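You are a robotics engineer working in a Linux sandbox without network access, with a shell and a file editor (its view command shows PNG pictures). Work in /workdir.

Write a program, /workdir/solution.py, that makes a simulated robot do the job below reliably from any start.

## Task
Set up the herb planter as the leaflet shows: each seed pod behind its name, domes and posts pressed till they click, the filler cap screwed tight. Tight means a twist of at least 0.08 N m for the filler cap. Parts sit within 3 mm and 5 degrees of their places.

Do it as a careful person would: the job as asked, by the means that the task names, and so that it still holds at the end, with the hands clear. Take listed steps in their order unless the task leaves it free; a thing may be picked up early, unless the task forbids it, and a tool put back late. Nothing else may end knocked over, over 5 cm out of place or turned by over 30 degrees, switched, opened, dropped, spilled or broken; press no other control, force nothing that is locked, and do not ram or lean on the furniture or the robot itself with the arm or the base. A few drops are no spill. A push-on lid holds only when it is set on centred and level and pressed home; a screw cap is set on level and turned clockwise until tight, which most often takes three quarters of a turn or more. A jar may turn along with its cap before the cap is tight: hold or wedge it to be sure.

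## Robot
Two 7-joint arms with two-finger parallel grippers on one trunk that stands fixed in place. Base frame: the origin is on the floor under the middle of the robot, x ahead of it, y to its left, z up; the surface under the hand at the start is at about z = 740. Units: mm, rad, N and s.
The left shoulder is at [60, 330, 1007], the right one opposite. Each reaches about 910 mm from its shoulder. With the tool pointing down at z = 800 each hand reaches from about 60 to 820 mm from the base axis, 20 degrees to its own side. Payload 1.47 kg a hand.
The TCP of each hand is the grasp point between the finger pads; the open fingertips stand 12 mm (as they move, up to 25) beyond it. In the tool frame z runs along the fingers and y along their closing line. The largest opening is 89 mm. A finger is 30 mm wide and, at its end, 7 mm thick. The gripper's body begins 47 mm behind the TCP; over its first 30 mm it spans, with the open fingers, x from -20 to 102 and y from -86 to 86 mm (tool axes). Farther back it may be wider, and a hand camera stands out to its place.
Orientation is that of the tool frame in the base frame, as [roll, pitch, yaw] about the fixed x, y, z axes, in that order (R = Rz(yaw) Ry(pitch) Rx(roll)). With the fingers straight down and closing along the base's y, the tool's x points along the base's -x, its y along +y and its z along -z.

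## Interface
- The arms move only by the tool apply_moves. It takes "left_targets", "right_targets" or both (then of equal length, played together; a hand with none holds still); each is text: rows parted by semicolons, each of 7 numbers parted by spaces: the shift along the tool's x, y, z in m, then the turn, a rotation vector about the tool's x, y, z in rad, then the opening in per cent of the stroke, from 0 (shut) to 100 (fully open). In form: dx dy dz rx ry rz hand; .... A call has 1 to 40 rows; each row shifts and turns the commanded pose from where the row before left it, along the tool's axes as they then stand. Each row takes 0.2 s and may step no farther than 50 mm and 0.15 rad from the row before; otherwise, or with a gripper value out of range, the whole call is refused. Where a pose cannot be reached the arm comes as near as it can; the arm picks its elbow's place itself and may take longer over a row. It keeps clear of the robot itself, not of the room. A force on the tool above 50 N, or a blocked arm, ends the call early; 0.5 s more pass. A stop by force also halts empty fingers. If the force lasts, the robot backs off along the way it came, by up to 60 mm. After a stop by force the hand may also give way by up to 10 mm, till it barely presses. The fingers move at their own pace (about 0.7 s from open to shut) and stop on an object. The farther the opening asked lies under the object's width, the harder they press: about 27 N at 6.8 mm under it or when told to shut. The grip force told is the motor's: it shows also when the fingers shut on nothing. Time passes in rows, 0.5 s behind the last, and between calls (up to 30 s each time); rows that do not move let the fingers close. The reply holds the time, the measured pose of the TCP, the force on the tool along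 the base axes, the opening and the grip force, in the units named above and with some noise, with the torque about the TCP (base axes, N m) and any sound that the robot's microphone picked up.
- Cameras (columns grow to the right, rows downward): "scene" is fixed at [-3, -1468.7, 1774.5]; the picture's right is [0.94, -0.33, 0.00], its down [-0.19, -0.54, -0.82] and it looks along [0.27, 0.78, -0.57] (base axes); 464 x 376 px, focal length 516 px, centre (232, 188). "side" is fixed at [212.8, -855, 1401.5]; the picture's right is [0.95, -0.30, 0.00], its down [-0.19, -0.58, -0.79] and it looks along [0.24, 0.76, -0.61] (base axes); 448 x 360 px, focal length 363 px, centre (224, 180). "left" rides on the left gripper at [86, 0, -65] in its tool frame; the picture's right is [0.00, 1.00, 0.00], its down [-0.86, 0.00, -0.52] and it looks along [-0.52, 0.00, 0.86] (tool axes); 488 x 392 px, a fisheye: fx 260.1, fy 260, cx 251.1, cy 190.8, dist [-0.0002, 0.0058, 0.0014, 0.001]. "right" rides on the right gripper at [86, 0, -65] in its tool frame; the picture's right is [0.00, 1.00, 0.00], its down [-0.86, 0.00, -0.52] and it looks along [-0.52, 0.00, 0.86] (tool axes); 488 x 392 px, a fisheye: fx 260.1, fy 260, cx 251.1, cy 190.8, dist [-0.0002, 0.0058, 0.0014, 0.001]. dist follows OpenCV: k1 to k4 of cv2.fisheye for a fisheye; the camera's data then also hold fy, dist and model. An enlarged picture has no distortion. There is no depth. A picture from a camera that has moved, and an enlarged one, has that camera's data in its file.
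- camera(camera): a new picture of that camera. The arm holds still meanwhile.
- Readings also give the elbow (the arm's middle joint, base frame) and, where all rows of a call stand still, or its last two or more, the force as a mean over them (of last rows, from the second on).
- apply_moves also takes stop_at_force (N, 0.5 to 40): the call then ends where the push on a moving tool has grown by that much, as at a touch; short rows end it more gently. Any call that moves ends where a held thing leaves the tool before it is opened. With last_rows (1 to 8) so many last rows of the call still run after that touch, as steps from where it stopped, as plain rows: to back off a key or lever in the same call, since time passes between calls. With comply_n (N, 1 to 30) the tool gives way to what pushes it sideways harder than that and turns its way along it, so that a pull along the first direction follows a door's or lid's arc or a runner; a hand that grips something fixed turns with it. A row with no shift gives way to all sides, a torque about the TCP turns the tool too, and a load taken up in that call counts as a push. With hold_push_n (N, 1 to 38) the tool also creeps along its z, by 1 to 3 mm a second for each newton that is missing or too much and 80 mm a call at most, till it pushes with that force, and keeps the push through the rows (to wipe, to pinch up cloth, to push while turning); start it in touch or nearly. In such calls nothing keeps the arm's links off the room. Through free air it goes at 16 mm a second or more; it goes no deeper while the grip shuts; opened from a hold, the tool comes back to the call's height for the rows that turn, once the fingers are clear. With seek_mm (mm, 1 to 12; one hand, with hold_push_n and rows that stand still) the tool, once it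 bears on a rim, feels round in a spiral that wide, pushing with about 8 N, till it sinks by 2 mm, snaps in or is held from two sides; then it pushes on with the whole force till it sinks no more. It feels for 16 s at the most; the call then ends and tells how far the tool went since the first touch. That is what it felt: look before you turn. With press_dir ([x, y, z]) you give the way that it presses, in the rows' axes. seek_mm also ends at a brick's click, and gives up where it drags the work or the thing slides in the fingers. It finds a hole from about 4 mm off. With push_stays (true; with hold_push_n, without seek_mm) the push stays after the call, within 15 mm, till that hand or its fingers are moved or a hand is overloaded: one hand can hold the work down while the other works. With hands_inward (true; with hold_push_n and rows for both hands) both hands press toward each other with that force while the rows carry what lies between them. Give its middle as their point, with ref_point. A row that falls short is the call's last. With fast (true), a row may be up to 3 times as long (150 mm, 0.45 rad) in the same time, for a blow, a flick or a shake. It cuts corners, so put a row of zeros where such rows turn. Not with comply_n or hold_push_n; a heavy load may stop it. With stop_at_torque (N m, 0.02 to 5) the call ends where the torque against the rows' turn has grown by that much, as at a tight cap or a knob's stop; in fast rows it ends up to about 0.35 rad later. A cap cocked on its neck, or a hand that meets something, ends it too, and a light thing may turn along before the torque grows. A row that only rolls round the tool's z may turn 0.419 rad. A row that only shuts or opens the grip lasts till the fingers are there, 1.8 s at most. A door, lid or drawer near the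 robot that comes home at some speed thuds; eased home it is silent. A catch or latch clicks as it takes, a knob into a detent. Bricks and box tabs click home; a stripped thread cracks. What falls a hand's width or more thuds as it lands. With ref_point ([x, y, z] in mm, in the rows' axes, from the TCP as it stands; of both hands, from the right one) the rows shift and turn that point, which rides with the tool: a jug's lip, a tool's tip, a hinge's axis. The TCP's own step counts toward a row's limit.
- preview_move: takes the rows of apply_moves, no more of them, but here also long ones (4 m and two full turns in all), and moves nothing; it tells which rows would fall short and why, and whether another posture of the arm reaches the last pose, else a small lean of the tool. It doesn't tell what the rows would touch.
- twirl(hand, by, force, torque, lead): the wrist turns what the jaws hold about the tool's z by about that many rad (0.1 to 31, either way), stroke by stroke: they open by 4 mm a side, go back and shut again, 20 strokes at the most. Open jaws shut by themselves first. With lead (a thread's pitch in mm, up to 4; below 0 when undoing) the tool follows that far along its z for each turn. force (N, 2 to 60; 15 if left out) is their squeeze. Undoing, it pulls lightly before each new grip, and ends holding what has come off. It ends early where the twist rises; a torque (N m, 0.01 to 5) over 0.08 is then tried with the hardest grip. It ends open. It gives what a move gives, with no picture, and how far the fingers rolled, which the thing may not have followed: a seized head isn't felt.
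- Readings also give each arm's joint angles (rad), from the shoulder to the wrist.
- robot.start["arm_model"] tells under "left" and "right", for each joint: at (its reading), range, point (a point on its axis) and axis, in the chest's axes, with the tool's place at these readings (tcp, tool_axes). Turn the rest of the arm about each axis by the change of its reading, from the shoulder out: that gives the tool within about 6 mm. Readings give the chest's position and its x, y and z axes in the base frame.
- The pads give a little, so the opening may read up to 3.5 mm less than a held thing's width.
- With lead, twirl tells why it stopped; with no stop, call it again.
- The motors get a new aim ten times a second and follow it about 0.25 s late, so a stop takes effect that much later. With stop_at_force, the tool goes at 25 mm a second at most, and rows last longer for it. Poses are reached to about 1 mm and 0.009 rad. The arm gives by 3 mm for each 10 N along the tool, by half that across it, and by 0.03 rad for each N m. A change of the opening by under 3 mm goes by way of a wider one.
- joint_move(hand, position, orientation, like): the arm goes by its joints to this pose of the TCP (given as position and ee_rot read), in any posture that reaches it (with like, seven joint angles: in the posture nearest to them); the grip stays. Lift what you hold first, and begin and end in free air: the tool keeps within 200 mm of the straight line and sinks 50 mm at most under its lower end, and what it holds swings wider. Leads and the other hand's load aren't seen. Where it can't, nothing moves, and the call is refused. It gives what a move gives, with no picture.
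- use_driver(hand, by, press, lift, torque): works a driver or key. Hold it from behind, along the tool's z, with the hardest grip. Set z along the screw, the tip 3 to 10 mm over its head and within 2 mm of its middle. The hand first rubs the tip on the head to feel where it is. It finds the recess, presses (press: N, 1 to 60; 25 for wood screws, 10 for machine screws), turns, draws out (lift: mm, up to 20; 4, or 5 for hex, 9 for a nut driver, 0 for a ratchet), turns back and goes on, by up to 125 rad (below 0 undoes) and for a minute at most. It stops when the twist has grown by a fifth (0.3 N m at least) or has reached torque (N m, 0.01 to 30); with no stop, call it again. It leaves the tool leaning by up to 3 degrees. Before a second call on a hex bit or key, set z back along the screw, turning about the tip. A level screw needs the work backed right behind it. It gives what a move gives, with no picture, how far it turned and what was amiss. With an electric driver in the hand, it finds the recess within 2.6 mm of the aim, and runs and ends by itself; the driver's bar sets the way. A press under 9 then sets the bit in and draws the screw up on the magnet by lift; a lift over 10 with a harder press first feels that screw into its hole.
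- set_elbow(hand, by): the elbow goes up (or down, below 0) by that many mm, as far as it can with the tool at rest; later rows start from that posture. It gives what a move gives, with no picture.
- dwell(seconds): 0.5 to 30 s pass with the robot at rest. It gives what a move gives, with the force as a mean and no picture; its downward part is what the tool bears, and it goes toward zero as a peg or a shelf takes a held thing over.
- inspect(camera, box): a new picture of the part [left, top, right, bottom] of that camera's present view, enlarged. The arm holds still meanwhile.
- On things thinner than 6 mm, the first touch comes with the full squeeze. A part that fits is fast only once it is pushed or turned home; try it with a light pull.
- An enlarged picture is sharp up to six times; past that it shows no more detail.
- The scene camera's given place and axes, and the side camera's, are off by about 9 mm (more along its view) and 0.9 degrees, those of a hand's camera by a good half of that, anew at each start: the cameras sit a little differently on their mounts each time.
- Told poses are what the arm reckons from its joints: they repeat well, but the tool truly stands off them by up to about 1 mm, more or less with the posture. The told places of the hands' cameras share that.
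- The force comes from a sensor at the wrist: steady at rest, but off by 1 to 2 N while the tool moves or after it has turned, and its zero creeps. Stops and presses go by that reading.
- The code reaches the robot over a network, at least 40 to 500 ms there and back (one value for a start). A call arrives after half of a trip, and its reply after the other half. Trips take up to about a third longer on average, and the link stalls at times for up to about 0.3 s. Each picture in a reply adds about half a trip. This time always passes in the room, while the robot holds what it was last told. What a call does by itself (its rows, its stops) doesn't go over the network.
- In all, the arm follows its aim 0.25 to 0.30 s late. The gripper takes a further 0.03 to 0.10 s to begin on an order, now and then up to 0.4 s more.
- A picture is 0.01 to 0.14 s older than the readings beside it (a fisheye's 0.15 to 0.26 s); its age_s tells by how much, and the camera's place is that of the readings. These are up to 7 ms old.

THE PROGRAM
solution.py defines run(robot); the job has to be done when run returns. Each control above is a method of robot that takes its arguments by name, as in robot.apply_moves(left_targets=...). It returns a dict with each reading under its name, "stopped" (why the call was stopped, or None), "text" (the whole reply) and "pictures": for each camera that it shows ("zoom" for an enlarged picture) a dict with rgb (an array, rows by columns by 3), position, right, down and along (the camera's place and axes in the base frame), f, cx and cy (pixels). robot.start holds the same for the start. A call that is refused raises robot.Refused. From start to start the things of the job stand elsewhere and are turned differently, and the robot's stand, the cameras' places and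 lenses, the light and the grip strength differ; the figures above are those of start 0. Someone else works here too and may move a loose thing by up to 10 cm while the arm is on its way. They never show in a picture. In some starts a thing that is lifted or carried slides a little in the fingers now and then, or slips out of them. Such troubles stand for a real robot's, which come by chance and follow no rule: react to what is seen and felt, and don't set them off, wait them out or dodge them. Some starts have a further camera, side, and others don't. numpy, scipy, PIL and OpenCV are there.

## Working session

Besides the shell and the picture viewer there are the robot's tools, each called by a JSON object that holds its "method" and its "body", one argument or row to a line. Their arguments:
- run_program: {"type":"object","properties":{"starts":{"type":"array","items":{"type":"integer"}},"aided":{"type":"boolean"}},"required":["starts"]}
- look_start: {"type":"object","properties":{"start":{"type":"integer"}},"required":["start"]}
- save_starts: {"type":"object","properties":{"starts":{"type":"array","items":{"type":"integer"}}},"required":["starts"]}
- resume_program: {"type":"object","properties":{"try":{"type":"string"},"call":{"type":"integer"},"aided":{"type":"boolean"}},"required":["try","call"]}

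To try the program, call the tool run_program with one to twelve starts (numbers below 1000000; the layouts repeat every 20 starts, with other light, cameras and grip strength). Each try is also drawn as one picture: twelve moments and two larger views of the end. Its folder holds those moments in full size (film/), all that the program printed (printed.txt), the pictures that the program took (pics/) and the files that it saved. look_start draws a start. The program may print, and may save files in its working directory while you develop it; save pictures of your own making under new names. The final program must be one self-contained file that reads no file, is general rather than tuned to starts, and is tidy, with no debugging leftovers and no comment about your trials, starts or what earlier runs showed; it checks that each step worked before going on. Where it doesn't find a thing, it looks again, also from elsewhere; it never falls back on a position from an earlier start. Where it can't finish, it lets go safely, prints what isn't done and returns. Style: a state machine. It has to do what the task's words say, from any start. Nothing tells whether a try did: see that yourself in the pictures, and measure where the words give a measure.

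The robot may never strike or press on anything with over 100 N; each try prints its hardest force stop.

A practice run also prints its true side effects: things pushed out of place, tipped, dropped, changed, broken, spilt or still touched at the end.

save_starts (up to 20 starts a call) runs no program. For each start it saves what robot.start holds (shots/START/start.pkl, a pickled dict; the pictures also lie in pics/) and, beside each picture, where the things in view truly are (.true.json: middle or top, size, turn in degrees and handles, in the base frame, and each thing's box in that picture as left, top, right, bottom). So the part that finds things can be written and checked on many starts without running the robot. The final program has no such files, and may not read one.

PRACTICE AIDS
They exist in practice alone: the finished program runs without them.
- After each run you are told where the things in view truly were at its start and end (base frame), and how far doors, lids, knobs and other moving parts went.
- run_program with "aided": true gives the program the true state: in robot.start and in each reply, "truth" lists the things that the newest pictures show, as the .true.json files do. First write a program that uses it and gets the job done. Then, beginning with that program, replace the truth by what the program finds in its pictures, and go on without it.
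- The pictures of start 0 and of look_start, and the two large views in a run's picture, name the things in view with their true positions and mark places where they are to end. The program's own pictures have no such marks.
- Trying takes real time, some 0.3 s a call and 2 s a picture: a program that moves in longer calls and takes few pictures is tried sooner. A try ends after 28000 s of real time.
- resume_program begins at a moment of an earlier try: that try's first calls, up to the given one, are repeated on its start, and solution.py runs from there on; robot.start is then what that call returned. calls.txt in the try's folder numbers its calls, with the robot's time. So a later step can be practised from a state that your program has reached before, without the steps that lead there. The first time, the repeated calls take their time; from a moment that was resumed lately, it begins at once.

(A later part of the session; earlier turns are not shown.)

```bash
cd /workdir/dev; cat src/b_vision.py
```

```text
# ---------------------------------------------------------------- vision

WORK_XS, WORK_YS = (150.0, 960.0), (-720.0, 640.0)
TO_TONE = np.array([[1 / 3, 1 / 3, 1 / 3], [1.2, -1.2, 0], [0, -1.2, 1.2]], np.float32).T


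def soft_step(value):
    return 0.5 + 0.5 * np.tanh(value)


def unlikeness(tones, colour):
    """How far tones lie from a colour in any light that it may have."""
    *rgb, dimmest, brightest = COLOURS[colour]
    tone = np.float32(rgb) @ TO_TONE
    light = np.clip(tones @ tone / (tone @ tone), dimmest, brightest)
    return np.linalg.norm(tones - light[..., None] * tone, axis=-1)


def likeness(tones, colour):
    """From 0 to 1: whether tones show a colour rather than the table, in light or in shade."""
    if colour == "clear":
        tint = (tones[..., 2] - 0.5 * tones[..., 1]) / np.maximum(tones[..., 0], 0.5)
        return (soft_step((tint - 0.05) / 0.03) * soft_step((0.3 - tint) / 0.05)
                * soft_step((tones[..., 0] - 1.0) / 0.12) * soft_step((tones[..., 1] + 0.25) / 0.05))
    from_table = np.linalg.norm(tones - np.clip(tones[..., :1], 0.6, 1.3) * np.float32(X), axis=-1)
    from_colour = unlikeness(tones, colour)
    strength = np.linalg.norm((np.float32(COLOURS[colour][:3]) @ TO_TONE)[1:])
    return soft_step((from_table - from_colour) / 0.05) * soft_step((0.08 + 0.3 * strength - from_colour) / 0.05)


def is_bare(tones):
    """Whether tones show the table."""
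    return (np.linalg.norm(tones[..., 1:], axis=-1) < 0.07 * tones[..., 0]) & (np.abs(tones[..., 0] - 1.05) < 0.45)


class View:
    """A picture with its camera's pose. Tones are brightness and two tints, relative to the table's colour."""

    def __init__(self, picture, tool, mount, width):
        self.lens = picture
        self.tool, self.width = tool, width
        self.fisheye = picture.get("model") == "fisheye"
        self.focal = np.array([picture["f"], picture.get("fy", picture["f"])])
        self.centre = np.array([picture["cx"], picture["cy"]]) - 0.5
        self.rgb = picture["rgb"].astype(np.float32)
        self.size = np.array(self.rgb.shape[1::-1])
        self.tones = None
        self.hand = Thing("hand", Shape([block(*box, "finger") for box in gripper_boxes(width)[:1]
                                         + gripper_boxes(width)[4:]]), tool)
        self.mount(mount)

    def mount(self, mount):
        self.pose = self.tool @ mount
        self.eye = self.pose[:3, 3]

    def balance(self, table_colour):
        self.tones = (self.rgb / np.float32(table_colour)) @ TO_TONE

    def pixels(self, points):
        seen = (points - self.eye) @ self.pose[:3, :3]
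        across, depth = seen[..., :2], seen[..., 2:]
        if not self.fisheye:
            return self.centre + self.focal * across / np.maximum(depth, 1e-3)
        radius = np.linalg.norm(across, axis=-1, keepdims=True) + 1e-9
        angle = np.arctan2(radius, depth)
        bent = angle * np.polyval([*self.lens["dist"][::-1], 1], angle ** 2)
        return self.centre + self.focal * across * bent / radius

    def contains(self, pixels, border=3):
        inside = ((pixels > border) & (pixels < self.size - 1 - border)).all(-1)
        return inside & (np.linalg.norm((pixels - self.centre) / self.focal, axis=-1) < 1.05) if self.fisheye else inside

    def sample(self, image, pixels):
        grid = np.float32(pixels).reshape(pixels.shape[0], -1, 2)
        values = cv2.remap(image, grid, None, cv2.INTER_CUBIC, borderMode=cv2.BORDER_REPLICATE)
        return values.reshape(pixels.shape[:-1] + image.shape[2:])

    def sees(self, points, blockers=()):
        """Whether points lie in the picture with neither the hand nor one of the blockers before them."""
        seen = self.contains(self.pixels(points))
        things = (self.hand, *blockers)
        towards = np.array([place(thing.pose, thing.shape.middle) for thing in things]) - self.eye
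        nearest = (towards ** 2).sum(1) - ((unit(points - self.eye) @ towards.T) ** 2).max(0, initial=0)
        for thing in (thing for thing, gap in zip(things, nearest) if gap < thing.shape.radius ** 2):
            back = inverse(thing.pose)
            for piece in thing.shape.pieces:
                seen[seen] = piece.entry(place(back, self.eye), place(back, points[seen])) > 0.995
        return seen


class Edges:
    """Edge points of a model, and how well the picture shows an edge at each offset across them."""

    def __init__(self, view, edges, pose, reach, blockers=None):
        points, tangents, outward, colours = edges
        points, tangents, outward = place(pose, points), tangents @ pose[:3, :3].T, outward @ pose[:3, :3].T
        size = np.linalg.norm(points - view.eye, axis=1) / view.focal[0]
        seen = view.contains(view.pixels(points))
        if blockers is not None:
            beside = [points + side * size[:, None] * outward for side in (-2, 2)]
            seen &= view.sees(np.vstack(beside), blockers).reshape(2, -1).all(0)
        self.view, self.points, self.size = view, points[seen], size[seen]
        if len(self.points) < 8:
            return
        self.pixels = view.pixels(self.points)
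        along = unit(view.pixels(self.points + 0.1 * tangents[seen]) - self.pixels)
        across = view.pixels(self.points + 0.1 * outward[seen]) - self.pixels
        self.normals = unit(across - along * (across * along).sum(1, keepdims=True))
        offsets = np.arange(-reach - 3, reach + 3.1, 0.5)
        grid = (self.pixels[:, None, None] + offsets[:, None, None] * self.normals[:, None, None]
                + np.arange(-2, 3)[:, None] * along[:, None, None])
        tones = view.sample(view.tones, grid).mean(2)
        inner, outer = tones[:, 1:-11], tones[:, 11:-1]
        self.offsets = offsets[6:-6]
        self.slope = np.linalg.norm(tones[:, 8:-4] - tones[:, 4:-8], axis=-1)
        self.score = np.zeros_like(self.slope)
        for colour in np.unique(colours[seen]):
            rows = colours[seen] == colour
            within, without = unlikeness(inner[rows], colour), unlikeness(outer[rows], colour)
            gate = soft_step((without - within) / 0.05 + 0.4)
            if colour != "clear":
                gate *= 0.3 + 0.7 * soft_step((0.3 - within) / 0.1)
            self.score[rows] = gate * self.slope[rows] ** 2 / (self.slope[rows] ** 2 + 0.12 ** 2)

    def nearest(self, spread):
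        """For each point the offset of its likeliest edge, and how much that counts."""
        before, here, after = self.slope[:, :-2], self.slope[:, 1:-1], self.slope[:, 2:]
        merit = self.score[:, 1:-1] * ((here >= before) & (here > after))
        best = (merit * here ** 0.5 / (1 + (self.offsets[1:-1] / spread) ** 2)).argmax(1)
        before, here, after, merit = (a[np.arange(len(best)), best] for a in (before, here, after, merit))
        fine = 0.25 * (before - after) / np.minimum(before - 2 * here + after, -1e-6)
        return self.offsets[1:-1][best] + np.clip(fine, -0.5, 0.5), np.where(merit > 0.12, merit, 0)


@dataclass
class Freedom:
    """A way that a thing may lie off a guess: along a direction, or about it; how far to search; how far at most."""
    direction: np.ndarray
    search: float = 0.0
    sigma: float = 100.0
    pivot: np.ndarray = None

    def motion(self, amount):
        if self.pivot is None:
            return frame(self.direction * amount)
        return frame(self.pivot, self.direction * amount) @ frame(-self.pivot)

    def effect(self, edges):
        """Pixels across each edge for a unit of this motion."""
        moved = place(self.motion(1e-4), edges.points)
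        return ((edges.view.pixels(moved) - edges.pixels) * edges.normals).sum(1) / 1e-4


def on_table(pose, search, turn=None, height=None):
    """The freedoms of a thing that stands level."""
    freedoms = [Freedom(X, search), Freedom(Y, search)]
    if turn is not None:
        freedoms.append(Freedom(Z, turn, 1.0, pose[:3, 3].copy()))
    if height is not None:
        freedoms.append(Freedom(Z, 0.0, height))
    return freedoms


@dataclass
class Fit:
    pose: np.ndarray
    quality: float = 0.0
    count: int = 0
    amounts: np.ndarray = None
    doubts: np.ndarray = None


def fit_outline(views, shape, guess, freedoms, blockers=()):
    """The pose near a guess at which a shape's edges lie best on those of the pictures."""
    amounts = np.zeros(len(freedoms))
    stiffness = np.diag([freedom.sigma ** -2 for freedom in freedoms])

    def posed():
        pose = guess
        for freedom, amount in zip(freedoms[::-1], amounts[::-1]):
            pose = freedom.motion(amount) @ pose
        return pose

    def traced(reach):
        pose, found = posed(), []
        for view in views:
            eye = place(inverse(pose), view.eye)
            extent = 2 * shape.radius / np.linalg.norm(eye - shape.middle)
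            grain = max(2 / view.focal[0], min(extent, 1.5) / 90)
            edges = Edges(view, shape.edges(eye, grain), pose, reach(view), blockers)
            if len(edges.points) >= 8:
                found.append((edges, np.stack([freedom.effect(edges) for freedom in freedoms], 1)))
        if not found:
            raise Trouble("too little of it is in view")
        return found

    try:
        for narrowing in (1.0, 0.3):
            spans = narrowing * np.array([freedom.search for freedom in freedoms])
            if not spans.any():
                break
            reach = max(np.linalg.norm(effect * spans, axis=1).max() for _, effect in traced(lambda view: 1))
            found = traced(lambda view: min(int(reach) + 2, 80))
            effects = np.abs(np.vstack([effect for _, effect in found]))
            most = int(6000 ** (1 / np.count_nonzero(spans))) // 2
            counts = np.minimum(np.ceil(spans * np.percentile(effects, 90, axis=0)), most).astype(int)
            trials = np.array(list(itertools.product(*(np.linspace(-s, s, 2 * n + 1) for s, n in zip(spans, counts)))))
            blur = 1 + int(2 * (spans / np.maximum(counts, 1) * effects.mean(0)).max())
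            total = np.zeros(len(trials))
            for edges, effect in found:
                score = cv2.dilate(edges.score, np.ones((1, blur | 1)))
                column = np.rint(2 * (trials @ effect.T - edges.offsets[0])).astype(int)
                total += score[np.arange(len(score)), np.clip(column, 0, score.shape[1] - 1)].sum(1)
            amounts += trials[(total * (1 - 0.03 * ((trials / (spans + 1e-9)) ** 2).sum(1))).argmax()]
        for spread in (2.5, 1.5, 1.0):
            found = traced(lambda view: int(2 + spread * (1 if view.fisheye else 1.6)))
            effect = np.vstack([effect for _, effect in found])
            offset, merit = np.hstack([edges.nearest(spread) for edges, _ in found])
            slack = np.hstack([np.hypot(0.45, 0.2 / edges.size) for edges, _ in found])
            step = np.zeros(len(freedoms))
            for _ in range(6):
                miss = (offset - effect @ step) / slack
                weight = merit / (1 + (miss / spread) ** 2) ** 2 / (3 * slack) ** 2
                normal = effect.T * weight @ effect + stiffness
                step = np.linalg.solve(normal, effect.T * weight @ offset - stiffness @ amounts)
            amounts += step
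    except Trouble:
        return Fit(guess)
    quality = np.mean(np.minimum(merit / 0.35, 1) * (np.abs(miss) < 1.7))
    return Fit(posed(), quality, len(miss), amounts, np.sqrt(np.diag(np.linalg.inv(normal))))


def candidates(views, shape, table, blockers):
    """Likely poses of a shape standing on the table, judged by its colour in a plan view, the best first."""
    piece = shape.pieces[0]
    back, left = shape.high[:2]
    step = 2.5 if shape.round else 5.0
    height = 0 if shape is LEAFLET else piece.points[:, 2].max() - (12 if shape is DOME else 4 if shape.round else 0)
    grid = np.stack(np.meshgrid(np.arange(*WORK_XS, step), np.arange(*WORK_YS, step), [table + height],
                                indexing="ij"), -1)[:, :, 0]
    coarse = grid[2::4, 2::4]
    evidence = np.zeros((*grid.shape[:2], 3), np.float32)
    for view in views:
        weight = view.sees(coarse.reshape(-1, 3), blockers).reshape(coarse.shape[:2])
        weight = np.float32(weight * (300 / np.linalg.norm(coarse - view.eye, axis=-1)) ** 4)
        weight = cv2.resize(weight, grid.shape[1::-1], interpolation=cv2.INTER_NEAREST)
        tones = cv2.GaussianBlur(view.tones, (0, 0), 1.0)
        layers = np.dstack([likeness(tones, piece.colour), is_bare(tones), np.ones(tones.shape[:2])])
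        evidence += weight[..., None] * view.sample(np.float32(layers), view.pixels(grid))
    shown, bare, seen = (evidence[..., layer] / (evidence[..., 2] + 1e-6) for layer in range(3))
    bare_around, seen_around = (cv2.blur(image, (int((130 + 2 * left) / step),) * 2) for image in (bare, seen))
    reach = int(math.hypot(back, left) / step) + 7
    u, v = np.meshgrid(*[np.arange(-reach, reach + 1) * step] * 2, indexing="ij")
    yaws = [0.0] if shape.round else np.radians(np.arange(*{TANK: (-180, 180), LEAFLET: (-60, 61)}.get(shape, (0, 180)), 5))
    scores = []
    for yaw in yaws:
        x, y = u * math.cos(yaw) + v * math.sin(yaw), v * math.cos(yaw) - u * math.sin(yaw)
        if shape.round:
            outside = np.hypot(x, y) - (back if shape is not POT else 21)
        elif shape is LEAFLET:
            outside = np.maximum.reduce([-x, np.abs(y) - left, np.where(x > 70, np.inf, -np.inf)])
        else:
            outside = np.maximum(np.abs(x) - back, np.abs(y) - left)
        body, around = outside < -1, (outside > 3) & (outside < (12 if shape.round else 22))
        if shape is TANK:
            body &= (np.abs(x - TROUGH_X) > 32) | (np.abs(y) > 157)
        if shape is DECK:
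            holes = np.hypot(x, (y + 30) % 60 - 30) < 15
            body, around = body & ~holes, around | (body & holes)
        cover, rim, body_seen, rim_seen = (cv2.filter2D(image, -1, np.float32(mask) / mask.sum())
                                           for image in (shown, seen) for mask in (body, around))
        scores.append(cover / np.maximum(body_seen, 0.75) - 0.8 * rim / np.maximum(rim_seen, 0.5))
    scores = np.array(scores)
    best = scores.max(0) * (bare_around > 0.15 * seen_around)
    while best.max() > 0.2:
        i, j = np.unravel_index(best.argmax(), best.shape)
        yield frame((*grid[i, j, :2], table), Z * yaws[scores[:, i, j].argmax()])
        best[np.linalg.norm(grid - grid[i, j], axis=-1) < (1.3 * back if shape.round else 50)] = 0


def calibrate(views, mount, tank):
    """A hand camera's true mount and the tank's pose, from views of the tank and of the open fingers."""
    scale = np.array([1, 1, 1, 0.003, 0.003, 0.003, 1, 1, 1, 0.003])
    sigma = np.array([4, 4, 4, 4, 4, 4, 100, 100, 10, 100])
    state = np.zeros(10)

    def apply(values):
        change = values * scale
        for view in views:
            view.mount(mount @ frame(change[:3], change[3:6]))
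        return mount @ frame(change[:3], change[3:6]), tank @ frame(change[6:9], Z * change[9])

    def misses(values, sightings):
        pose = apply(values)[1]
        terms = [((edges.view.pixels(place(pose if on_tank else edges.view.tool, points)) - found)
                  * edges.normals).sum(1) * weight for edges, on_tank, points, found, weight in sightings]
        return np.concatenate(terms + [values / sigma * 0.3])

    for spread, with_fingers in ((3, False), (2, False), (1, False), (4, True), (1.5, True), (1, True)):
        pose, sightings = apply(state)[1], []
        for view in views:
            own = Fit(pose, 1.0) if with_fingers else fit_outline([view], TANK, pose, on_table(pose, 12, 0.03, 10.0))
            models = [(False, view.tool, Edges(view, finger_edges(view.width), view.tool, 6))] if with_fingers else []
            if own.quality > 0.3:
                outline = TANK.edges(place(inverse(own.pose), view.eye), 0.015)
                models.append((True, own.pose, Edges(view, outline, own.pose, 4, ())))
            for on_tank, at, edges in (model for model in models if len(model[2].points) >= 8):
                offset, merit = edges.nearest(1.5 if on_tank else spread)
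                sightings.append((edges, on_tank, place(inverse(at), edges.points),
                                  edges.pixels + offset[:, None] * edges.normals, np.sqrt(merit)))
        state = least_squares(misses, state, loss="cauchy", f_scale=0.5 * spread, args=(sightings,)).x
    ends = np.cumsum([len(sighting[2]) for sighting in sightings])
    terms = np.split(misses(state, sightings), ends)
    quality = min(np.mean((np.abs(term) < 1.0) & (sighting[4] > 0))
                  for term, sighting in zip(terms, sightings) if sighting[1])
    return *apply(state), quality
```

```bash
cd /workdir/dev; cat src/c_arm.py src/d_scene.py
```

```text
# ---------------------------------------------------------------- arms

UPPER_ARM, FOREARM, FOREARM_SKEW = 297.7, 351.2, 0.2225
WRIST_BACK, WRIST_ASIDE = 247.0, 76.0
STROKE = 88.8
SCATTER = np.diag([0.5, 0.5, 0.5, 0.003, 0.003, 0.003]) ** 2


def hand_pose(position, yaw, lean=0.0):
    """Fingers down. At yaw 0 the camera is on the robot's side; a lean tips the fingers toward the camera."""
    return frame(position, Z * yaw) @ frame(turn=Y * (math.pi + lean))


def hand_yaw(pose):
    return math.atan2(-pose[0, 1], pose[1, 1])


def blend(first, second, share, swing=0.0):
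    """A pose part of the way between two, turning by `swing` about the vertical on the way."""
    rest = turn_between(first, frame(turn=-Z * swing) @ second)
    pose = frame(turn=Z * swing * share) @ first @ frame(turn=rest * share)
    pose[:3, 3] = first[:3, 3] + share * (second[:3, 3] - first[:3, 3])
    return pose


def surface_points(shape, cache={}):
    """Points spread over a shape's surface, to measure distances from."""
    if shape not in cache:
        spacing = 4.0 if (shape.high - shape.low).max() < 100 else 7.0
        found = []
        for piece in shape.pieces:
            for a, b, c in piece.points[ConvexHull(piece.points).simplices]:
                shares = np.linspace(0, 1, 2 + int(max(np.linalg.norm([b - a, c - a, c - b], axis=1)) / spacing))
                u, v = (share.reshape(-1, 1) for share in np.meshgrid(shares, shares))
                found.append((a + u * (b - a) + v * (c - a))[(u + v <= 1).ravel()])
        points = np.vstack(found)
        points = points[np.argsort(-points[:, 2], kind="stable")]
        cache[shape] = points[np.unique(np.floor(points / spacing), axis=0, return_index=True)[1]]
    return cache[shape]


def box_distance(points, boxes):
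    """The least signed distance of any point from any box."""
    if not len(points):
        return np.inf
    boxes = np.asarray(boxes, float)
    beyond = np.abs(points[:, None] - boxes.mean(2)) - np.abs(boxes[..., 1] - boxes[..., 0]) / 2
    return (np.linalg.norm(np.maximum(beyond, 0), axis=2) + np.minimum(beyond.max(2), 0)).min()


class Arm:
    """One arm with its hand and camera."""

    def __init__(self, robot, side):
        self.robot, self.side = robot, side
        self.sign = 1 if side == "left" else -1
        self.reading = robot.start
        self.shoulder = np.add(robot.start["chest position"], robot.start["arm_model"][side]["point"][0])
        self.opening = STROKE
        self.heard = ""
        picture = robot.start["pictures"][side]
        camera = frame(picture["position"])
        camera[:3, :3] = Rotation.from_matrix(np.transpose([picture[k] for k in ("right", "down", "along")])).as_matrix()
        self.mount = inverse(self.pose) @ camera
        self.aim, self.doubt = self.pose, SCATTER
        self.table = 740.0
        self.table_colour = None

    @property
    def pose(self):
        turn = Rotation.from_euler("xyz", self.reading[self.side + "_ee_rot"]).as_rotvec()
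        return frame(self.reading[self.side + "_position"], turn)

    @property
    def width(self):
        return self.reading[self.side + "_gripper_width"]

    @property
    def force(self):
        return np.array(self.reading[self.side + "_ft_force"])

    @property
    def torque(self):
        return np.array(self.reading[self.side + "_wrist_torque"])

    def posture(self, pose):
        """With the elbow up: the wrist's distance from the shoulder, the hand's roll, and the joints near the hand."""
        axis = pose[:3, 2]
        knee = pose[:3, 3] - WRIST_BACK * axis
        back = self.shoulder - knee
        for _ in range(3):
            aside = unit(back - axis * (back @ axis))
            wrist = knee + WRIST_ASIDE * aside
            span = np.linalg.norm(self.shoulder - wrist)
            inward = (self.shoulder - wrist) / span
            rise = FOREARM_SKEW + math.acos(np.clip((span ** 2 + FOREARM ** 2 - UPPER_ARM ** 2) / (2 * span * FOREARM), -1, 1))
            back = inward * math.cos(rise) + unit(Z - inward * inward[2]) * math.sin(rise)
        roll = math.atan2(-(aside @ pose[:3, 1]), -(aside @ pose[:3, 0]))
        return span, roll, (pose[:3, 3] - 150 * axis, knee, wrist, wrist + 340 * back)

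    def reaches(self, pose):
        span, roll, _ = self.posture(pose)
        return 150 < span < 632 and abs(roll) < 2.7

    def within_reach(self, pose):
        """The pose, drawn toward the shoulder as far as it must be."""
        inward = unit((self.shoulder - pose[:3, 3]) * (1, 1, 0))
        for _ in range(60):
            if self.posture(pose)[0] < 632:
                break
            pose = shifted(pose, 5 * inward)
        return pose

    def clearance(self, pose, width, points, load=None):
        """How far the hand, the forearm and a held part (given in the tool frame) stay from the points."""
        local = place(inverse(pose), points)
        near = local[(np.abs(local[:, :2]) < 150).all(1) & (local[:, 2] < 65)]
        room = box_distance(near, gripper_boxes(width))
        if load is not None:
            local = place(inverse(load.pose), local)
            near = local[((local > load.shape.low - 40) & (local < load.shape.high + 40)).all(1)]
            room = min(room, box_distance(near, [np.transpose([load.shape.low, load.shape.high])]))
        joints = self.posture(pose)[2]
        high = points[points[:, 2] > min(joint[2] for joint in joints) - 100]
        for first, second, radius in zip(joints, joints[1:], (42, 48, 50)):
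            share = np.clip((high - first) @ (second - first) / ((second - first) ** 2).sum(), 0, 1)
            room = min(room, np.linalg.norm(high - first - share[:, None] * (second - first), axis=1)
                       .min(initial=np.inf) - radius)
        return min(room, 40.0)

    def swing(self, first, second, roll=None):
        """The turn about the vertical between two poses that keeps the last joint within its range."""
        def bearing(pose):
            return math.atan2(pose[1, 3] - self.shoulder[1], pose[0, 3] - self.shoulder[0])

        roll = self.posture(first)[1] if roll is None else roll
        expected = self.posture(second)[1] - roll + bearing(second) - bearing(first)
        return expected + wrap(hand_yaw(second) - hand_yaw(first) - expected)

    @property
    def roll(self):
        return self.sign * self.reading[self.side + "_joint angles"][6]

    def call(self, control, **arguments):
        try:
            reply = getattr(self.robot, control)(**arguments)
        except self.robot.Refused as refusal:
            raise Trouble(f"{control} was refused: {refusal}") from None
        self.reading = reply
        self.heard += "".join(line for line in reply["text"].splitlines() if line.startswith("heard"))
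        return reply["stopped"]

    def track(self, aim=None):
        """Estimates the commanded pose, which rows count from and the measured one scatters about."""
        if aim is not None:
            miss = np.concatenate([self.pose[:3, 3] - aim[:3, 3], aim[:3, :3] @ turn_between(aim, self.pose)])
        if aim is None or miss @ np.linalg.solve(SCATTER, miss) > 100:
            self.aim, self.doubt = self.pose, SCATTER
            return
        lever = np.eye(6)
        lever[:3, 3:] = np.cross(aim[:3, 3] - self.aim[:3, 3], np.eye(3))
        doubt = lever @ self.doubt @ lever.T + 0.01 * SCATTER
        gain = doubt @ np.linalg.inv(doubt + SCATTER)
        change = gain @ miss
        self.aim = frame(aim[:3, 3] + change[:3], change[3:]) @ frame(-aim[:3, 3]) @ aim
        self.doubt = doubt - gain @ doubt

    def follow(self, poses, rest=0, **options):
        """Moves through poses, then stands still for `rest` rows; returns why it was stopped, if it was."""
        poses = [pose for first, second in zip([self.aim, *poses], poses) for pose in self.line(first, second, 49)]
        poses += [poses[-1] if poses else self.aim] * rest
        grip = 100 * min(self.opening / STROKE, 1.0)
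        for batch in (poses[first:first + 40] for first in range(0, len(poses), 40)):
            rows = [(*place(inverse(first), second[:3, 3]) / 1000, *turn_between(first, second), grip)
                    for first, second in zip([self.aim, *batch], batch)]
            text = "; ".join(" ".join(f"{value:.6f}" for value in row) for row in rows)
            stopped = self.call("apply_moves", **{self.side + "_targets": text}, **options)
            self.track(None if stopped else batch[-1])
            if stopped:
                return stopped
        return None

    @staticmethod
    def line(first, second, stride, swing=0.0):
        turn = abs(swing) + np.linalg.norm(turn_between(first, frame(turn=-Z * swing) @ second))
        count = max(1, math.ceil(np.linalg.norm(second[:3, 3] - first[:3, 3]) / stride), math.ceil(turn / 0.145))
        return [blend(first, second, (k + 1) / count, swing) for k in range(count)]

    def slide(self, goal, stride=25.0, **options):
        """Moves straight to a nearby pose."""
        return self.follow(self.line(self.aim, goal, stride), **options)

    def settle(self, goal, stride=25.0):
        """Moves to a nearby pose and corrects what the arm falls short of it."""
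        for _ in range(3):
            if self.slide(goal, stride, rest=1):
                raise Trouble("the hand met something")
            if np.linalg.norm(self.aim[:3, 3] - goal[:3, 3]) < 0.45:
                break

    def travel(self, goal, points, load=None):
        """Moves to a pose by the lowest arch that keeps clear of the points."""
        start, goal = self.aim, self.within_reach(goal)
        swing = self.swing(start, goal, self.roll)
        width = max(self.width, self.opening)
        ends = [self.clearance(pose, width, points, load) for pose in (start, goal)]
        for level in np.arange(min(start[2, 3], goal[2, 3]), 1160, 25):
            first, last = (shifted(pose, Z * max(level - pose[2, 3], 0)) for pose in (start, goal))
            across = [self.within_reach(pose) for pose in (first, *self.line(first, last, 20, swing))]
            if all(self.clearance(pose, width, points, load) > min(25, *(end + 10 for end in ends)) for pose in across):
                break
        across = [self.within_reach(pose) for pose in self.line(first, last, 42, swing)]
        rise = self.line(start, self.within_reach(first), 35) if first[2, 3] > start[2, 3] else []
        fall = self.line(across[-1], goal, 35) if last[2, 3] > goal[2, 3] else []
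        if stopped := self.follow(rise + across + fall, rest=2):
            raise Trouble(stopped)
        if np.linalg.norm(self.pose[:3, 3] - goal[:3, 3]) > 8 or np.linalg.norm(turn_between(self.pose, goal)) > 0.06:
            raise Trouble("the arm did not get there")

    def grip(self, opening):
        self.opening = opening
        return self.follow([], rest=2)

    def view(self, box=None):
        """A picture from the hand's camera, or an enlarged one of a box in it."""
        if box is None:
            picture = self.robot.camera(camera=self.side)["pictures"][self.side]
        else:
            picture = self.robot.inspect(camera=self.side, box=box)["pictures"]["zoom"]
        view = View(picture, self.pose, self.mount, self.width)
        spots = np.stack(np.meshgrid(np.arange(290, 720, 10.0), np.arange(-550, 450, 10.0), [self.table]), -1)
        spots = spots.reshape(-1, 3)
        spots = spots[view.sees(spots)]
        if len(spots) > 50:
            colours = view.sample(cv2.GaussianBlur(view.rgb, (0, 0), 1.5), view.pixels(spots)[None])[0] + 1
            if self.table_colour is None:
                green = colours[:, 1] / (colours[:, 0] + colours[:, 2] + 10)
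                self.table_colour = np.median(colours[(green > np.median(green)) & (green < np.percentile(green, 90))], 0)
            tones = colours / self.table_colour @ TO_TONE
            bare = is_bare(tones)
            if bare.sum() > 100:
                view.balance(self.table_colour * np.median(tones[bare, 0]))
                return view
        view.balance(self.table_colour)
        return view

    def aimed(self, point, yaw, elevation, distance):
        """The tool pose from which the camera looks down on a point."""
        along = self.mount[:3, 2]
        pose = hand_pose(np.zeros(3), yaw, elevation - math.atan2(along[2], -along[0]))
        return shifted(pose, point - place(pose, self.mount[:3, 3] + distance * along))



# ---------------------------------------------------------------- the table

STOCK = [("deck", DECK, 1), ("lamp bar", BAR, 1), ("leaflet", LEAFLET, 1), ("stand", STAND, 1), ("net pot", POT, 5),
         *((herb + " pod", PODS[herb], 1) for herb in HERBS), ("filler cap", CAP, 1), ("dome", DOME, 5)]


def standing(thing, search, height=None):
    """The freedoms of a thing that stands upright."""
    turn = None if thing.shape.round else 0.6 * search / thing.shape.high[1]
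    return on_table(thing.pose, search, turn, height)


class Scene:
    """What stands where: the tank, the parts seated in it, and the loose things around it."""

    def __init__(self, tank):
        self.tank = Thing("tank", TANK, tank)
        self.table = tank[2, 3]
        self.seated, self.loose = [], []

    def things(self, without=None):
        return [thing for thing in (self.tank, *self.seated, *self.loose) if thing is not without]

    def named(self, name):
        return [thing for thing in self.loose if thing.name == name]

    def points(self, without=None):
        return np.vstack([place(thing.pose, surface_points(thing.shape)) for thing in self.things(without)])

    def blockers(self, thing, extra=()):
        """What may hide a thing."""
        return [other for other in (*self.things(thing), *extra) if other is not None and other.shape is not DOME]

    def share_seen(self, view, thing, extra=()):
        points = thing.shape.edges(place(inverse(thing.pose), view.eye), 0.02)[0]
        return view.sees(place(thing.pose, points), self.blockers(thing, extra)).mean() if len(points) else 0.0

    def move(self, thing, pose):
        """Puts a thing at a pose, along with what it carries."""
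        riders = self.seated if thing is self.tank else self.named("post") if thing.shape is STAND else []
        for rider in riders:
            rider.pose = pose @ inverse(thing.pose) @ rider.pose
        thing.pose = pose

    def fit(self, views, thing, freedoms, extra=()):
        return fit_outline(views, thing.shape, thing.pose, freedoms, self.blockers(thing, extra))

    def overlaps(self, thing):
        """Whether a thing would stand inside another one."""
        low = thing.shape.low * 0.6 if thing.shape is not LEAFLET else np.array([0, -150, 0])
        points = place(thing.pose, np.linspace(low * Y, -low * Y, 9))
        for other in self.things(thing):
            local = place(inverse(other.pose), points)[:, :2]
            if ((local > other.shape.low[:2] - 3) & (local < other.shape.high[:2] + 3)).all(1).any():
                return True
        return False

    def search(self, views, name, shape, count):
        """Adds the `count` likeliest things of a shape that the pictures agree on."""
        rated = []
        guesses = (Thing(name, shape, pose) for pose in candidates(views, shape, self.table, self.blockers(None)))
        for thing in itertools.islice((thing for thing in guesses if not self.overlaps(thing)), count + 3):
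            witnesses = sorted((view for view in views if self.share_seen(view, thing) > 0.4),
                               key=lambda view: np.linalg.norm(view.eye - thing.position))[:4]
            for search in (45, 45) if shape is LEAFLET else (8,) if shape.round else (14,):
                fit = self.fit(witnesses, thing, standing(thing, search))
                thing.pose = fit.pose
            rated.append((fit.quality - 0.2 / max(len(witnesses), 1), thing))
        for rating, thing in sorted(rated, key=lambda entry: -entry[0]):
            if rating > 0.35 and count and not self.overlaps(thing):
                self.loose.append(thing)
                count -= 1

    def missing(self):
        """The things that are neither seated nor known to stand on the table: name, shape and how many."""
        names = [thing.name for thing in self.things()]
        return [(name, shape, count - names.count(name)) for name, shape, count in STOCK if names.count(name) < count]

    def read_tags(self, views):
        """The herbs whose names stand on the tank's front, from left to right."""
        votes = np.zeros((len(SLOT_YS), len(HERBS)))
        for view in views:
            if place(inverse(self.tank.pose), view.eye)[0] < TANK.low[0] - 40:
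                for slot, middle in enumerate(SLOT_YS):
                    spots = place(self.tank.pose, [(TANK.low[0], middle + y, TAG_HEIGHT + z)
                                                   for y in range(-20, 21, 2) for z in range(-10, 11, 2)])
                    tones = view.sample(view.tones, view.pixels(spots)[None])[0]
                    votes[slot] += [(likeness(tones, herb) * view.sees(spots)).mean() for herb in HERBS]
        slots, herbs = linear_sum_assignment(-votes)
        if votes[slots, herbs].min() < 0.04:
            raise Trouble("the names on the tank cannot be made out")
        return [HERBS[herb] for herb in herbs]
```

```bash
cd /workdir/dev; cat src/e_job.py
```

```text
# ---------------------------------------------------------------- the job

@dataclass(frozen=True)
class Kind:
    """How a kind of part is held and seated. Heights count from the part's underside."""
    width: float        # between the fingers
    tips: float         # height of the fingertips
    hold: float         # height of the middle of the grip
    seat: float         # height of the underside above the table, once it is seated
    entry: float        # how far it sinks into or over what takes it
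    drop: float = 0.0   # the last of that way, left to its weight where the fingers have no room
    clicks: bool = False
    leans: tuple = (0.0, 0.15, -0.15, 0.3, -0.3, 0.45)


CAP_KIND = Kind(33.6, 3.5, 10.0, 61.5, 9.5, leans=(0.0,))
DECK_KIND = Kind(58.0, 7.5, 12.5, 54.0, 6.0, leans=(0.0,))
POT_KIND = Kind(47.0, 35.0, 43.5, 28.0, 42.0, drop=9.0)
POD_KIND = Kind(26.7, 49.0, 56.0, 30.5, 51.0, drop=4.0)
DOME_KIND = Kind(46.8, 8.0, 18.0, 73.0, 8.5, clicks=True)
POST_KIND = Kind(16.0, 132.0, 148.0, 35.0, 25.0, clicks=True)
BAR_KIND = Kind(48.0, 4.0, 13.0, 199.0, 14.0)
SPARE = 14.0
HOVER = 55.0


@dataclass
class Job:
    """A part and its place in the tank's axes. `base` is the job whose part takes it."""
    name: str
    kind: Kind
    spot: tuple
    base: "Job" = None
    part: Thing = None
    done: bool = False
    failures: int = 0


@dataclass
class Plan:
    """The hand and the part for a job; the hand's pose in the part's axes; the part's turn in the tank's axes."""
    arm: Arm
    part: Thing
    grip: np.ndarray
    turn: float
    drop: float


def list_jobs(herbs):
    deck = Job("deck", DECK_KIND, (TROUGH_X, 0))
    pots = [Job("net pot", POT_KIND, (TROUGH_X, y), deck) for y in SLOT_YS]
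    pods = [Job(herb + " pod", POD_KIND, pot.spot, pot) for herb, pot in zip(herbs, pots)]
    domes = [Job("dome", DOME_KIND, pot.spot, pot) for pot in pots]
    posts = [Job("post", POST_KIND, (TROUGH_X, y)) for y in POST_YS]
    return [Job("filler cap", CAP_KIND, NECK), deck, *pots, *pods, *domes, *posts, Job("lamp bar", BAR_KIND, (TROUGH_X, 0))]


def grip_pose(kind, yaw, lean):
    """The hand's pose in a part's axes."""
    tips = kind.tips + (0 if kind.drop else 16 * abs(math.sin(lean)))
    return hand_pose((0, 0, kind.hold), yaw, lean) @ frame(Z * ((kind.hold - tips) / math.cos(lean) - fingertip(kind.width)))


class Planter:
    """The state machine. Each state is a method that returns the next one, or raises Trouble."""

    def __init__(self, robot):
        self.arms = [Arm(robot, side) for side in HANDS]
        self.scene = None
        self.jobs = []
        self.job = self.plan = self.held = None
        self.views = []
        self.setbacks = 0

    def run(self):
        state = self.calibrate
        while state:
            try:
                state = state()
            except Trouble as trouble:
                print(f"{state.__name__} ({self.job.name if self.job else 'start'}): {trouble}")
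                state = None

    # ---- moving and looking

    def points(self):
        return self.scene.points(self.plan.part if self.held else None) if self.scene else np.zeros((0, 3))

    def park(self, arm):
        home = hand_pose((330, arm.sign * 580, 1080), arm.sign * 2.2)
        if np.linalg.norm(arm.pose[:3, 3] - home[:3, 3]) > 20:
            arm.travel(home, self.points())

    def go(self, arm, goal):
        """Sends a hand to a pose, with the other one out of its way."""
        self.park(next(other for other in self.arms if other is not arm))
        arm.travel(goal, self.points(), self.held)

    def look(self, arm, point, yaw, elevation, distance):
        self.go(arm, arm.aimed(np.asarray(point, float), arm.sign * yaw, math.radians(elevation), distance))
        return arm.view()

    def seat_pose(self, job, turn=0.0):
        pose = self.scene.tank.pose @ frame((*job.spot, job.kind.seat), Z * turn)
        if job.base:
            base = job.base.part.pose
            pose[:2, 3] = place(base, (0, job.spot[1] * np.sign(base[:2, 1] @ pose[:2, 1] if False else base[:2, 1] @ self.scene.tank.pose[:2, 1]), 0))[:2] if job.base.kind is DECK_KIND else base[:2, 3]
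        return pose

    def follow_tank(self, view, extra=()):
        """Corrects the tank's pose from a picture."""
        tank = self.scene.tank
        freedoms = [Freedom(X, 4, 2.0), Freedom(Y, 4, 2.0), Freedom(Z, 0.02, 0.01, tank.position.copy()), Freedom(Z, 0, 0.7)]
        fit = self.scene.fit([view], tank, freedoms, extra)
        if fit.quality < 0.45:
            raise Trouble("the tank is not where it was")
        self.scene.move(tank, fit.pose)

    # ---- states

    def calibrate(self):
        """Finds the tank, and from several sides of it how each hand's camera is mounted."""
        tank = None
        for arm in self.arms:
            if tank is None:
                view = self.look(arm, (520, -60, 770), 0.3, 63, 430)
                fits = [fit_outline([view], TANK, guess, on_table(guess, 14, 0.06, 10.0))
                        for guess in itertools.islice(candidates([view], TANK, arm.table, ()), 3)]
                tank = max(fits, key=lambda fit: fit.quality).pose
            views = [self.look(arm, place(tank, (0, arm.sign * 60, 50)), yaw, elevation, 330)
                     for yaw, elevation in ((0.35, 55), (1.57, 80), (3.14, 80), (4.71, 70))]
            arm.mount, tank, quality = calibrate(views, arm.mount, tank)
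            if quality < 0.8:
                raise Trouble("the camera could not be calibrated")
            self.views += views + [self.look(arm, (x, tank[1, 3] + arm.sign * 330, 770), yaw, 85, 380)
                                   for x, yaw in ((640, 3.14), (420, 1.57))]
        self.scene = Scene(tank)
        self.jobs = list_jobs(self.scene.read_tags(self.views))
        return self.survey

    def survey(self):
        """Finds the loose things."""
        for name, shape, count in self.scene.missing():
            self.scene.search(self.views, name, shape, count)
        if not self.scene.named("post"):
            for stand in self.scene.named("stand"):
                self.scene.loose += [Thing("post", POST, stand.pose @ frame((0, y, 4))) for y in STAND_YS]
        if self.scene.missing():
            raise Trouble("not found: " + ", ".join(name for name, _, _ in self.scene.missing()))
        return self.choose

    def choose(self):
        """Takes the next job, and the part, the hand and the grip that suit it best."""
        self.job = job = next((job for job in self.jobs if not job.done), None)
        if job is None:
            return self.finish
        rated = [entry for part in self.scene.named(job.name) for arm in self.arms for entry in self.ways(job, part, arm)]
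        if not rated:
            raise Trouble("no hand can take it to its place")
        self.plan = max(rated, key=lambda entry: entry[0])[1]
        return self.find

    def ways(self, job, part, arm):
        """For each lean the best plan to move a part with a hand, with its merit."""
        kind = job.kind
        points = self.scene.points(part)
        beside = self.scene.points(job.base.part if kind in (POT_KIND, POD_KIND) else None)

        def merit(pose, points, lift):
            raised = shifted(pose, Z * lift)
            if not (arm.reaches(pose) and arm.reaches(raised)):
                return -np.inf
            room = arm.clearance(pose, kind.width + SPARE, points)
            span, roll, _ = arm.posture(raised)
            return min(room, 12) - 8 * max(3 - room, 0) - 0.1 * max(span - 590, 0) - 0.5 * roll ** 2

        for lean in kind.leans:
            drop = kind.drop and kind.drop + 16 * abs(math.sin(lean))
            yaws = np.radians(np.arange(0, 360, 15)) if part.shape.round else np.array([0.5, -0.5]) * math.pi
            grips = [grip_pose(kind, yaw, lean) for yaw in yaws]
            seat = shifted(self.seat_pose(job), Z * drop)
            taking = np.array([merit(part.pose @ grip, points, HOVER) for grip in grips])
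            if taking.max() == -np.inf:
                continue
            giving = np.array([merit(seat @ grip, beside if kind not in (DECK_KIND, CAP_KIND) else np.zeros((0, 3)), kind.entry + 25) for grip in grips])
            across = 3 * np.abs(np.sin(yaws)) * (kind is not CAP_KIND)
            rolls = [np.array([arm.posture(pose @ grip)[1] for grip in grips]) for pose in (part.pose, seat)]
            total = taking[:, None] + giving + across - 0.7 * np.abs(rolls[0][:, None] - rolls[1]) - 20 * abs(lean)
            take, give = np.unravel_index(total.argmax(), total.shape)
            if total.max() > -np.inf:
                yield total.max(), Plan(arm, part, grips[take], yaws[give] - yaws[take], drop)
            if total.max() > 18 - 20 * abs(lean):
                return

    def find(self):
        """Hovers over the part and measures where it stands."""
        arm, part, grip = self.plan.arm, self.plan.part, self.plan.grip
        arm.opening = self.job.kind.width + SPARE
        self.go(arm, shifted(part.pose @ grip, Z * HOVER))
        view = arm.view()
        guide = self.scene.named("stand")[0] if part.shape is POST else part
        fit = self.scene.fit([view], guide, standing(guide, 6, 0.5))
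        if fit.quality < 0.4:
            raise Trouble("it is not where it was")
        self.scene.move(guide, fit.pose)
        return self.pick

    def pick(self):
        """Lowers the fingers round the part, shuts them and lifts it."""
        arm, part, kind = self.plan.arm, self.plan.part, self.job.kind
        goal = part.pose @ self.plan.grip
        arm.settle(shifted(goal, Z * (part.shape.height - kind.tips + 4 if part.shape is not POST else 15)))
        if arm.slide(goal, 4, rest=1, stop_at_force=5):
            raise Trouble("the fingers met something")
        arm.grip(0)
        if not -4.5 < arm.width - kind.width < 1.5:
            raise Trouble(f"the fingers shut to {arm.width:.0f} mm")
        self.held = Thing(part.name, part.shape, inverse(arm.pose) @ part.pose)
        self.held.pose[1, 3] = 0
        if stopped := arm.slide(shifted(arm.aim, Z * (45 if part.shape is POST else 25)), 10, rest=2):
            raise Trouble(stopped)
        self.measure_held(arm.view())
        return self.carry

    def measure_held(self, view):
        """Corrects how the part lies in the hand."""
        tool, held = view.tool, self.held
        pose = tool @ held.pose
        grip = place(pose, Z * self.job.kind.hold)
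        freedoms = [Freedom(tool[:3, 0], 4, 1.5), Freedom(tool[:3, 1], 0, 0.4), Freedom(tool[:3, 2], 4, 1.0),
                    Freedom(tool[:3, 1], 0.06, 0.015, grip)]
        fit = fit_outline([view], held.shape, pose, freedoms)
        if fit.quality > 0.4:
            held.pose = inverse(tool) @ fit.pose
        return fit

    def hand_for_seat(self, height):
        """The hand's pose that holds the part at a height above its seat."""
        return shifted(self.seat_pose(self.job, self.plan.turn + heading(self.plan.part.pose) * 0), Z * height) @ inverse(self.held.pose)

    def carry(self):
        self.go(self.plan.arm, self.hand_for_seat(self.job.kind.entry + 28))
        return self.align

    def align(self):
        """Measures the part and what takes it in one picture, and brings the part just over its seat."""
        arm, job = self.plan.arm, self.job
        view = arm.view()
        self.measure_held(view)
        self.plan.part.pose = arm.pose @ self.held.pose
        self.follow_tank(view)
        arm.settle(self.hand_for_seat(job.kind.entry + 3), 10)
        return self.screw if job.kind is CAP_KIND else self.press if job.kind.clicks else self.lower

    def height(self):
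        """How far the held part is above its seat."""
        return (self.plan.arm.pose @ self.held.pose)[2, 3] - self.seat_pose(self.job)[2, 3]

    def lower(self):
        arm = self.plan.arm
        stopped = arm.slide(self.hand_for_seat(self.plan.drop or -2.5), 3, rest=1, stop_at_force=5)
        print("lower", bool(stopped), round(self.height(), 1), arm.force)
        if self.height() > self.plan.drop + 3:
            raise Trouble("it caught on the rim")
        return self.release

    def press(self):
        arm = self.plan.arm
        arm.heard = ""
        stopped = arm.slide(self.hand_for_seat(-10), 1.5, rest=1, stop_at_force=25)
        print("press", bool(stopped), round(self.height(), 1), arm.force, arm.heard)
        if "click" not in arm.heard and "snap" not in arm.heard:
            raise Trouble("no click")
        return self.release

    def screw(self):
        arm = self.plan.arm
        stopped = arm.slide(self.hand_for_seat(-2), 1.5, rest=1, stop_at_force=4)
        print("cap on", bool(stopped), round(self.height(), 1), arm.force)
        arm.call("twirl", hand=arm.side, by=20, force=15, torque=0.13, lead=2.5)
        arm.track()
        print("twirl", round(self.height(), 1), arm.reading["stopped"], [line for line in arm.reading["text"].split("\n") if not line.startswith(("left", "right", "chest"))])
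        return self.release

    def release(self):
        arm, job, part = self.plan.arm, self.job, self.plan.part
        arm.grip(job.kind.width + 10)
        self.held = None
        self.scene.loose.remove(part)
        self.scene.seated.append(part)
        part.pose, job.part = self.seat_pose(job), part
        arm.slide(shifted(arm.aim, Z * HOVER), 15, rest=2)
        return self.check

    def check(self):
        arm, job = self.plan.arm, self.job
        view = arm.view()
        part = job.part
        fit = self.scene.fit([view], part, [Freedom(X, 2, 0.7), Freedom(Y, 2, 0.7), Freedom(Z, 8, 5.0)])
        print("check", job.name, round(fit.quality, 2), None if fit.amounts is None else fit.amounts.round(1))
        job.done = True
        return self.choose

    def finish(self):
        for arm in self.arms:
            self.park(arm)
        return None


def run(robot):
    Planter(robot).run()
```

```bash
cd /workdir/dev; cat replay.py calls.py r1.py r3.py t12.py; ls ../runs; ls ../runs/012_start0
```

```text
from tools import *
import types,os
class End(Exception): pass
def rundir(key): return sorted(glob.glob(f'/workdir/runs/*{key}*'))[-1] if not os.path.isdir(f'/workdir/runs/{key}') else f'/workdir/runs/{key}'
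class Fake:
    class Refused(Exception): pass
    def __init__(s,key,upto=None):
        s.dir=rundir(key); s.log=pickle.load(open(s.dir+'/log.pkl','rb')); s.start=s.log[0][2]; s.k=0; s.upto=upto or len(s.log)-1
    def __getattr__(s,name):
        def f(**k):
            if s.k>=s.upto: raise End()
            s.k+=1; n,a,r=s.log[s.k]
            if n!=name: print('MISMATCH at',s.k,n,name); raise End()
            if isinstance(r,str): raise s.Refused(r)
            return r
        return f
def module(key,current=False):
    if current: return main
    src=open(rundir(key)+'/solution.py').read().split('class _Rec')[0]
    m=types.ModuleType('sol'); sys.modules['sol']=m; exec(compile(src,rundir(key)+'/solution.py','exec'),m.__dict__); return m
def replay(key,upto=None,current=False,patch=None):
    m=module(key,current); R=Fake(key,upto); fits=[]; views=[]
    fo=m.fit_outline
    def spy(V,shape,guess,fr,blockers=()):
        f=fo(V,shape,guess,fr,blockers); fits.append(dict(k=R.k,views=V,shape=shape,guess=guess,fr=fr,fit=f,blockers=[m.Thing(b.name,b.shape,b.pose.copy()) for b in blockers],who=[sys._getframe(d).f_code.co_name for d in (1,2,3)])); return f
    m.fit_outline=spy; vw=m.Arm.view
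    def spyv(self,*a,**k):
        v=vw(self,*a,**k); v.k=R.k; views.append(v); return v
    m.Arm.view=spyv
    P=m.Planter(R)
    if patch: patch(m,R,P)
    try: P.run()
    except End: pass
    m.fit_outline=fo; m.Arm.view=vw
    return m,R,P,fits,views
def shapename(m,sh):
    for n,v in m.__dict__.items():
        if v is sh: return n
    for n,v in m.PODS.items():
        if v is sh: return n
    return '?'
def showfit(m,F,scale=2,crop=True,view=0):
    v=F['views'][view]; f=F['fit']; sh=F['shape']
    im=cv2.resize(v.lens['rgb'],None,fx=scale,fy=scale,interpolation=cv2.INTER_CUBIC); im=np.uint8(255*(im/255.)**.7)
    e=m.Edges(v,sh.edges(place(inverse(f.pose),v.eye),3/v.focal[0]),f.pose,3,F['blockers'])
    if len(e.points)>=8:
        o,w=e.nearest(1.5)
        for p,oo,ww in zip(e.pixels,o,w): cv2.circle(im,tuple(np.int32((p+.5)*scale*4-2)),4,(0,255,0) if ww>.25 and abs(oo)<1 else (255,0,255),-1,cv2.LINE_AA,2)
        if crop:
            lo=np.maximum(np.int32((e.pixels.min(0)-20)*scale),0); hi=np.int32((e.pixels.max(0)+20)*scale); im=im[lo[1]:hi[1],lo[0]:hi[0]].copy()
    cv2.putText(im,'%d %s %.2f'%(F['k'],F['who'][0] if F['who'][0]!='fit' else F['who'][1],f.quality),(3,14),0,.45,(255,255,0),1,cv2.LINE_AA)
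    return im
def listfits(m,fits,k0=0,k1=1e9):
    for i,F in enumerate(fits):
        if k0<=F['k']<=k1: f=F['fit']; print(i,'k',F['k'],F['who'][0] if F['who'][0]!='fit' else F['who'][1],shapename(m,F['shape']),'q %.2f n %d'%(f.quality,f.count),f.amounts,f.doubts)
from replay import *
R=Fake(sys.argv[1]); k0,k1=int(sys.argv[2]),int(sys.argv[3])
for k,(n,a,r) in enumerate(R.log):
    if not k0<=k<=k1: continue
    if isinstance(r,str): print(k,n,'REFUSED',r); continue
    if n in('camera','inspect'): print(k,n,a); continue
    h=a.get('hand') or ('left' if 'left_targets' in a else 'right'); rows=a.get(h+'_targets','')
    extra=[l for l in r['text'].split('\n') if not l.startswith(('left','right','chest','time','stopped'))]
    print(k,n[:6],h[0],'t%.0f'%r['time'],rows.count(';')+1,{q:w for q,w in a.items() if 'targets' not in q and q!='hand'} or '',r[h+'_position'],r[h+'_ee_rot'],'w',r[h+'_gripper_width'],'g',r[h+'_grasp_force'],'F',r[h+'_ft_force'],'Tz',r[h+'_wrist_torque'][2],(r['stopped'] or '')[:75],extra or '')
from replay import *
m,R,P,fits,views=replay(sys.argv[1])
k0,k1=int(sys.argv[2]),int(sys.argv[3])
listfits(m,fits,k0,k1)
ims=[showfit(m,F,3) for F in fits if k0<=F['k']<=k1]
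ims=[cv2.resize(i,None,fx=min(1,390/max(i.shape[:2])),fy=min(1,390/max(i.shape[:2])),interpolation=cv2.INTER_AREA) for i in ims]
save(ims,5)
from replay import *
m,R,P,fits,views=replay(sys.argv[1])
ks=list(map(int,sys.argv[2:]))
listfits(m,[F for F in fits if F['k'] in ks])
ims=[]
for F in fits:
    if F['k'] in ks: ims.append(cv2.resize(showfit(m,F,2,False),None,fx=.66,fy=.66,interpolation=cv2.INTER_AREA))
save(ims,3)
from t6 import *
import time
class R:
    class Refused(Exception): pass
for st in map(int,sys.argv[1:]):
    R.start=pickle.load(open(f'../shots/{st}/start.pkl','rb'))
    P=Planter(R); P.views=allviews(st); P.scene=Scene(cal[st,'right'][1]); P.jobs=list_jobs(HERBS); P.survey()
    while True:
        t=time.time()
        if P.choose()==P.finish: break
        p=P.plan; j=P.job; T=p.part.pose@p.grip; G=P.seat_pose(j,p.turn)@p.grip
        print(j.name,p.arm.side,p.part.position,'yaw %.0f -> %.0f lean %.2f'%(math.degrees(hand_yaw(T)),math.degrees(hand_yaw(G)),math.asin(T[2,0])),'room %.1f %.1f'%(p.arm.clearance(T,j.kind.width+SPARE,P.scene.points(p.part)),p.arm.clearance(shifted(G,Z*p.drop),j.kind.width+SPARE,P.scene.points())),'span %.0f %.0f'%(p.arm.posture(T)[0],p.arm.posture(G)[0]),'%.1fs'%(time.time()-t))
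        P.scene.loose.remove(p.part);P.scene.seated.append(p.part);p.part.pose=P.seat_pose(j);j.part=p.part;j.done=True
002_start1
003_start0
004_start0
005_start0
006_start0
007_start0
007_start14
007_start18
007_start4
007_start5
007_start9
008_start0
009_start0
010_start0
011_start0
012_start0
calls.txt
film
film.png
log.pkl
pics
printed.txt
solution.py
```

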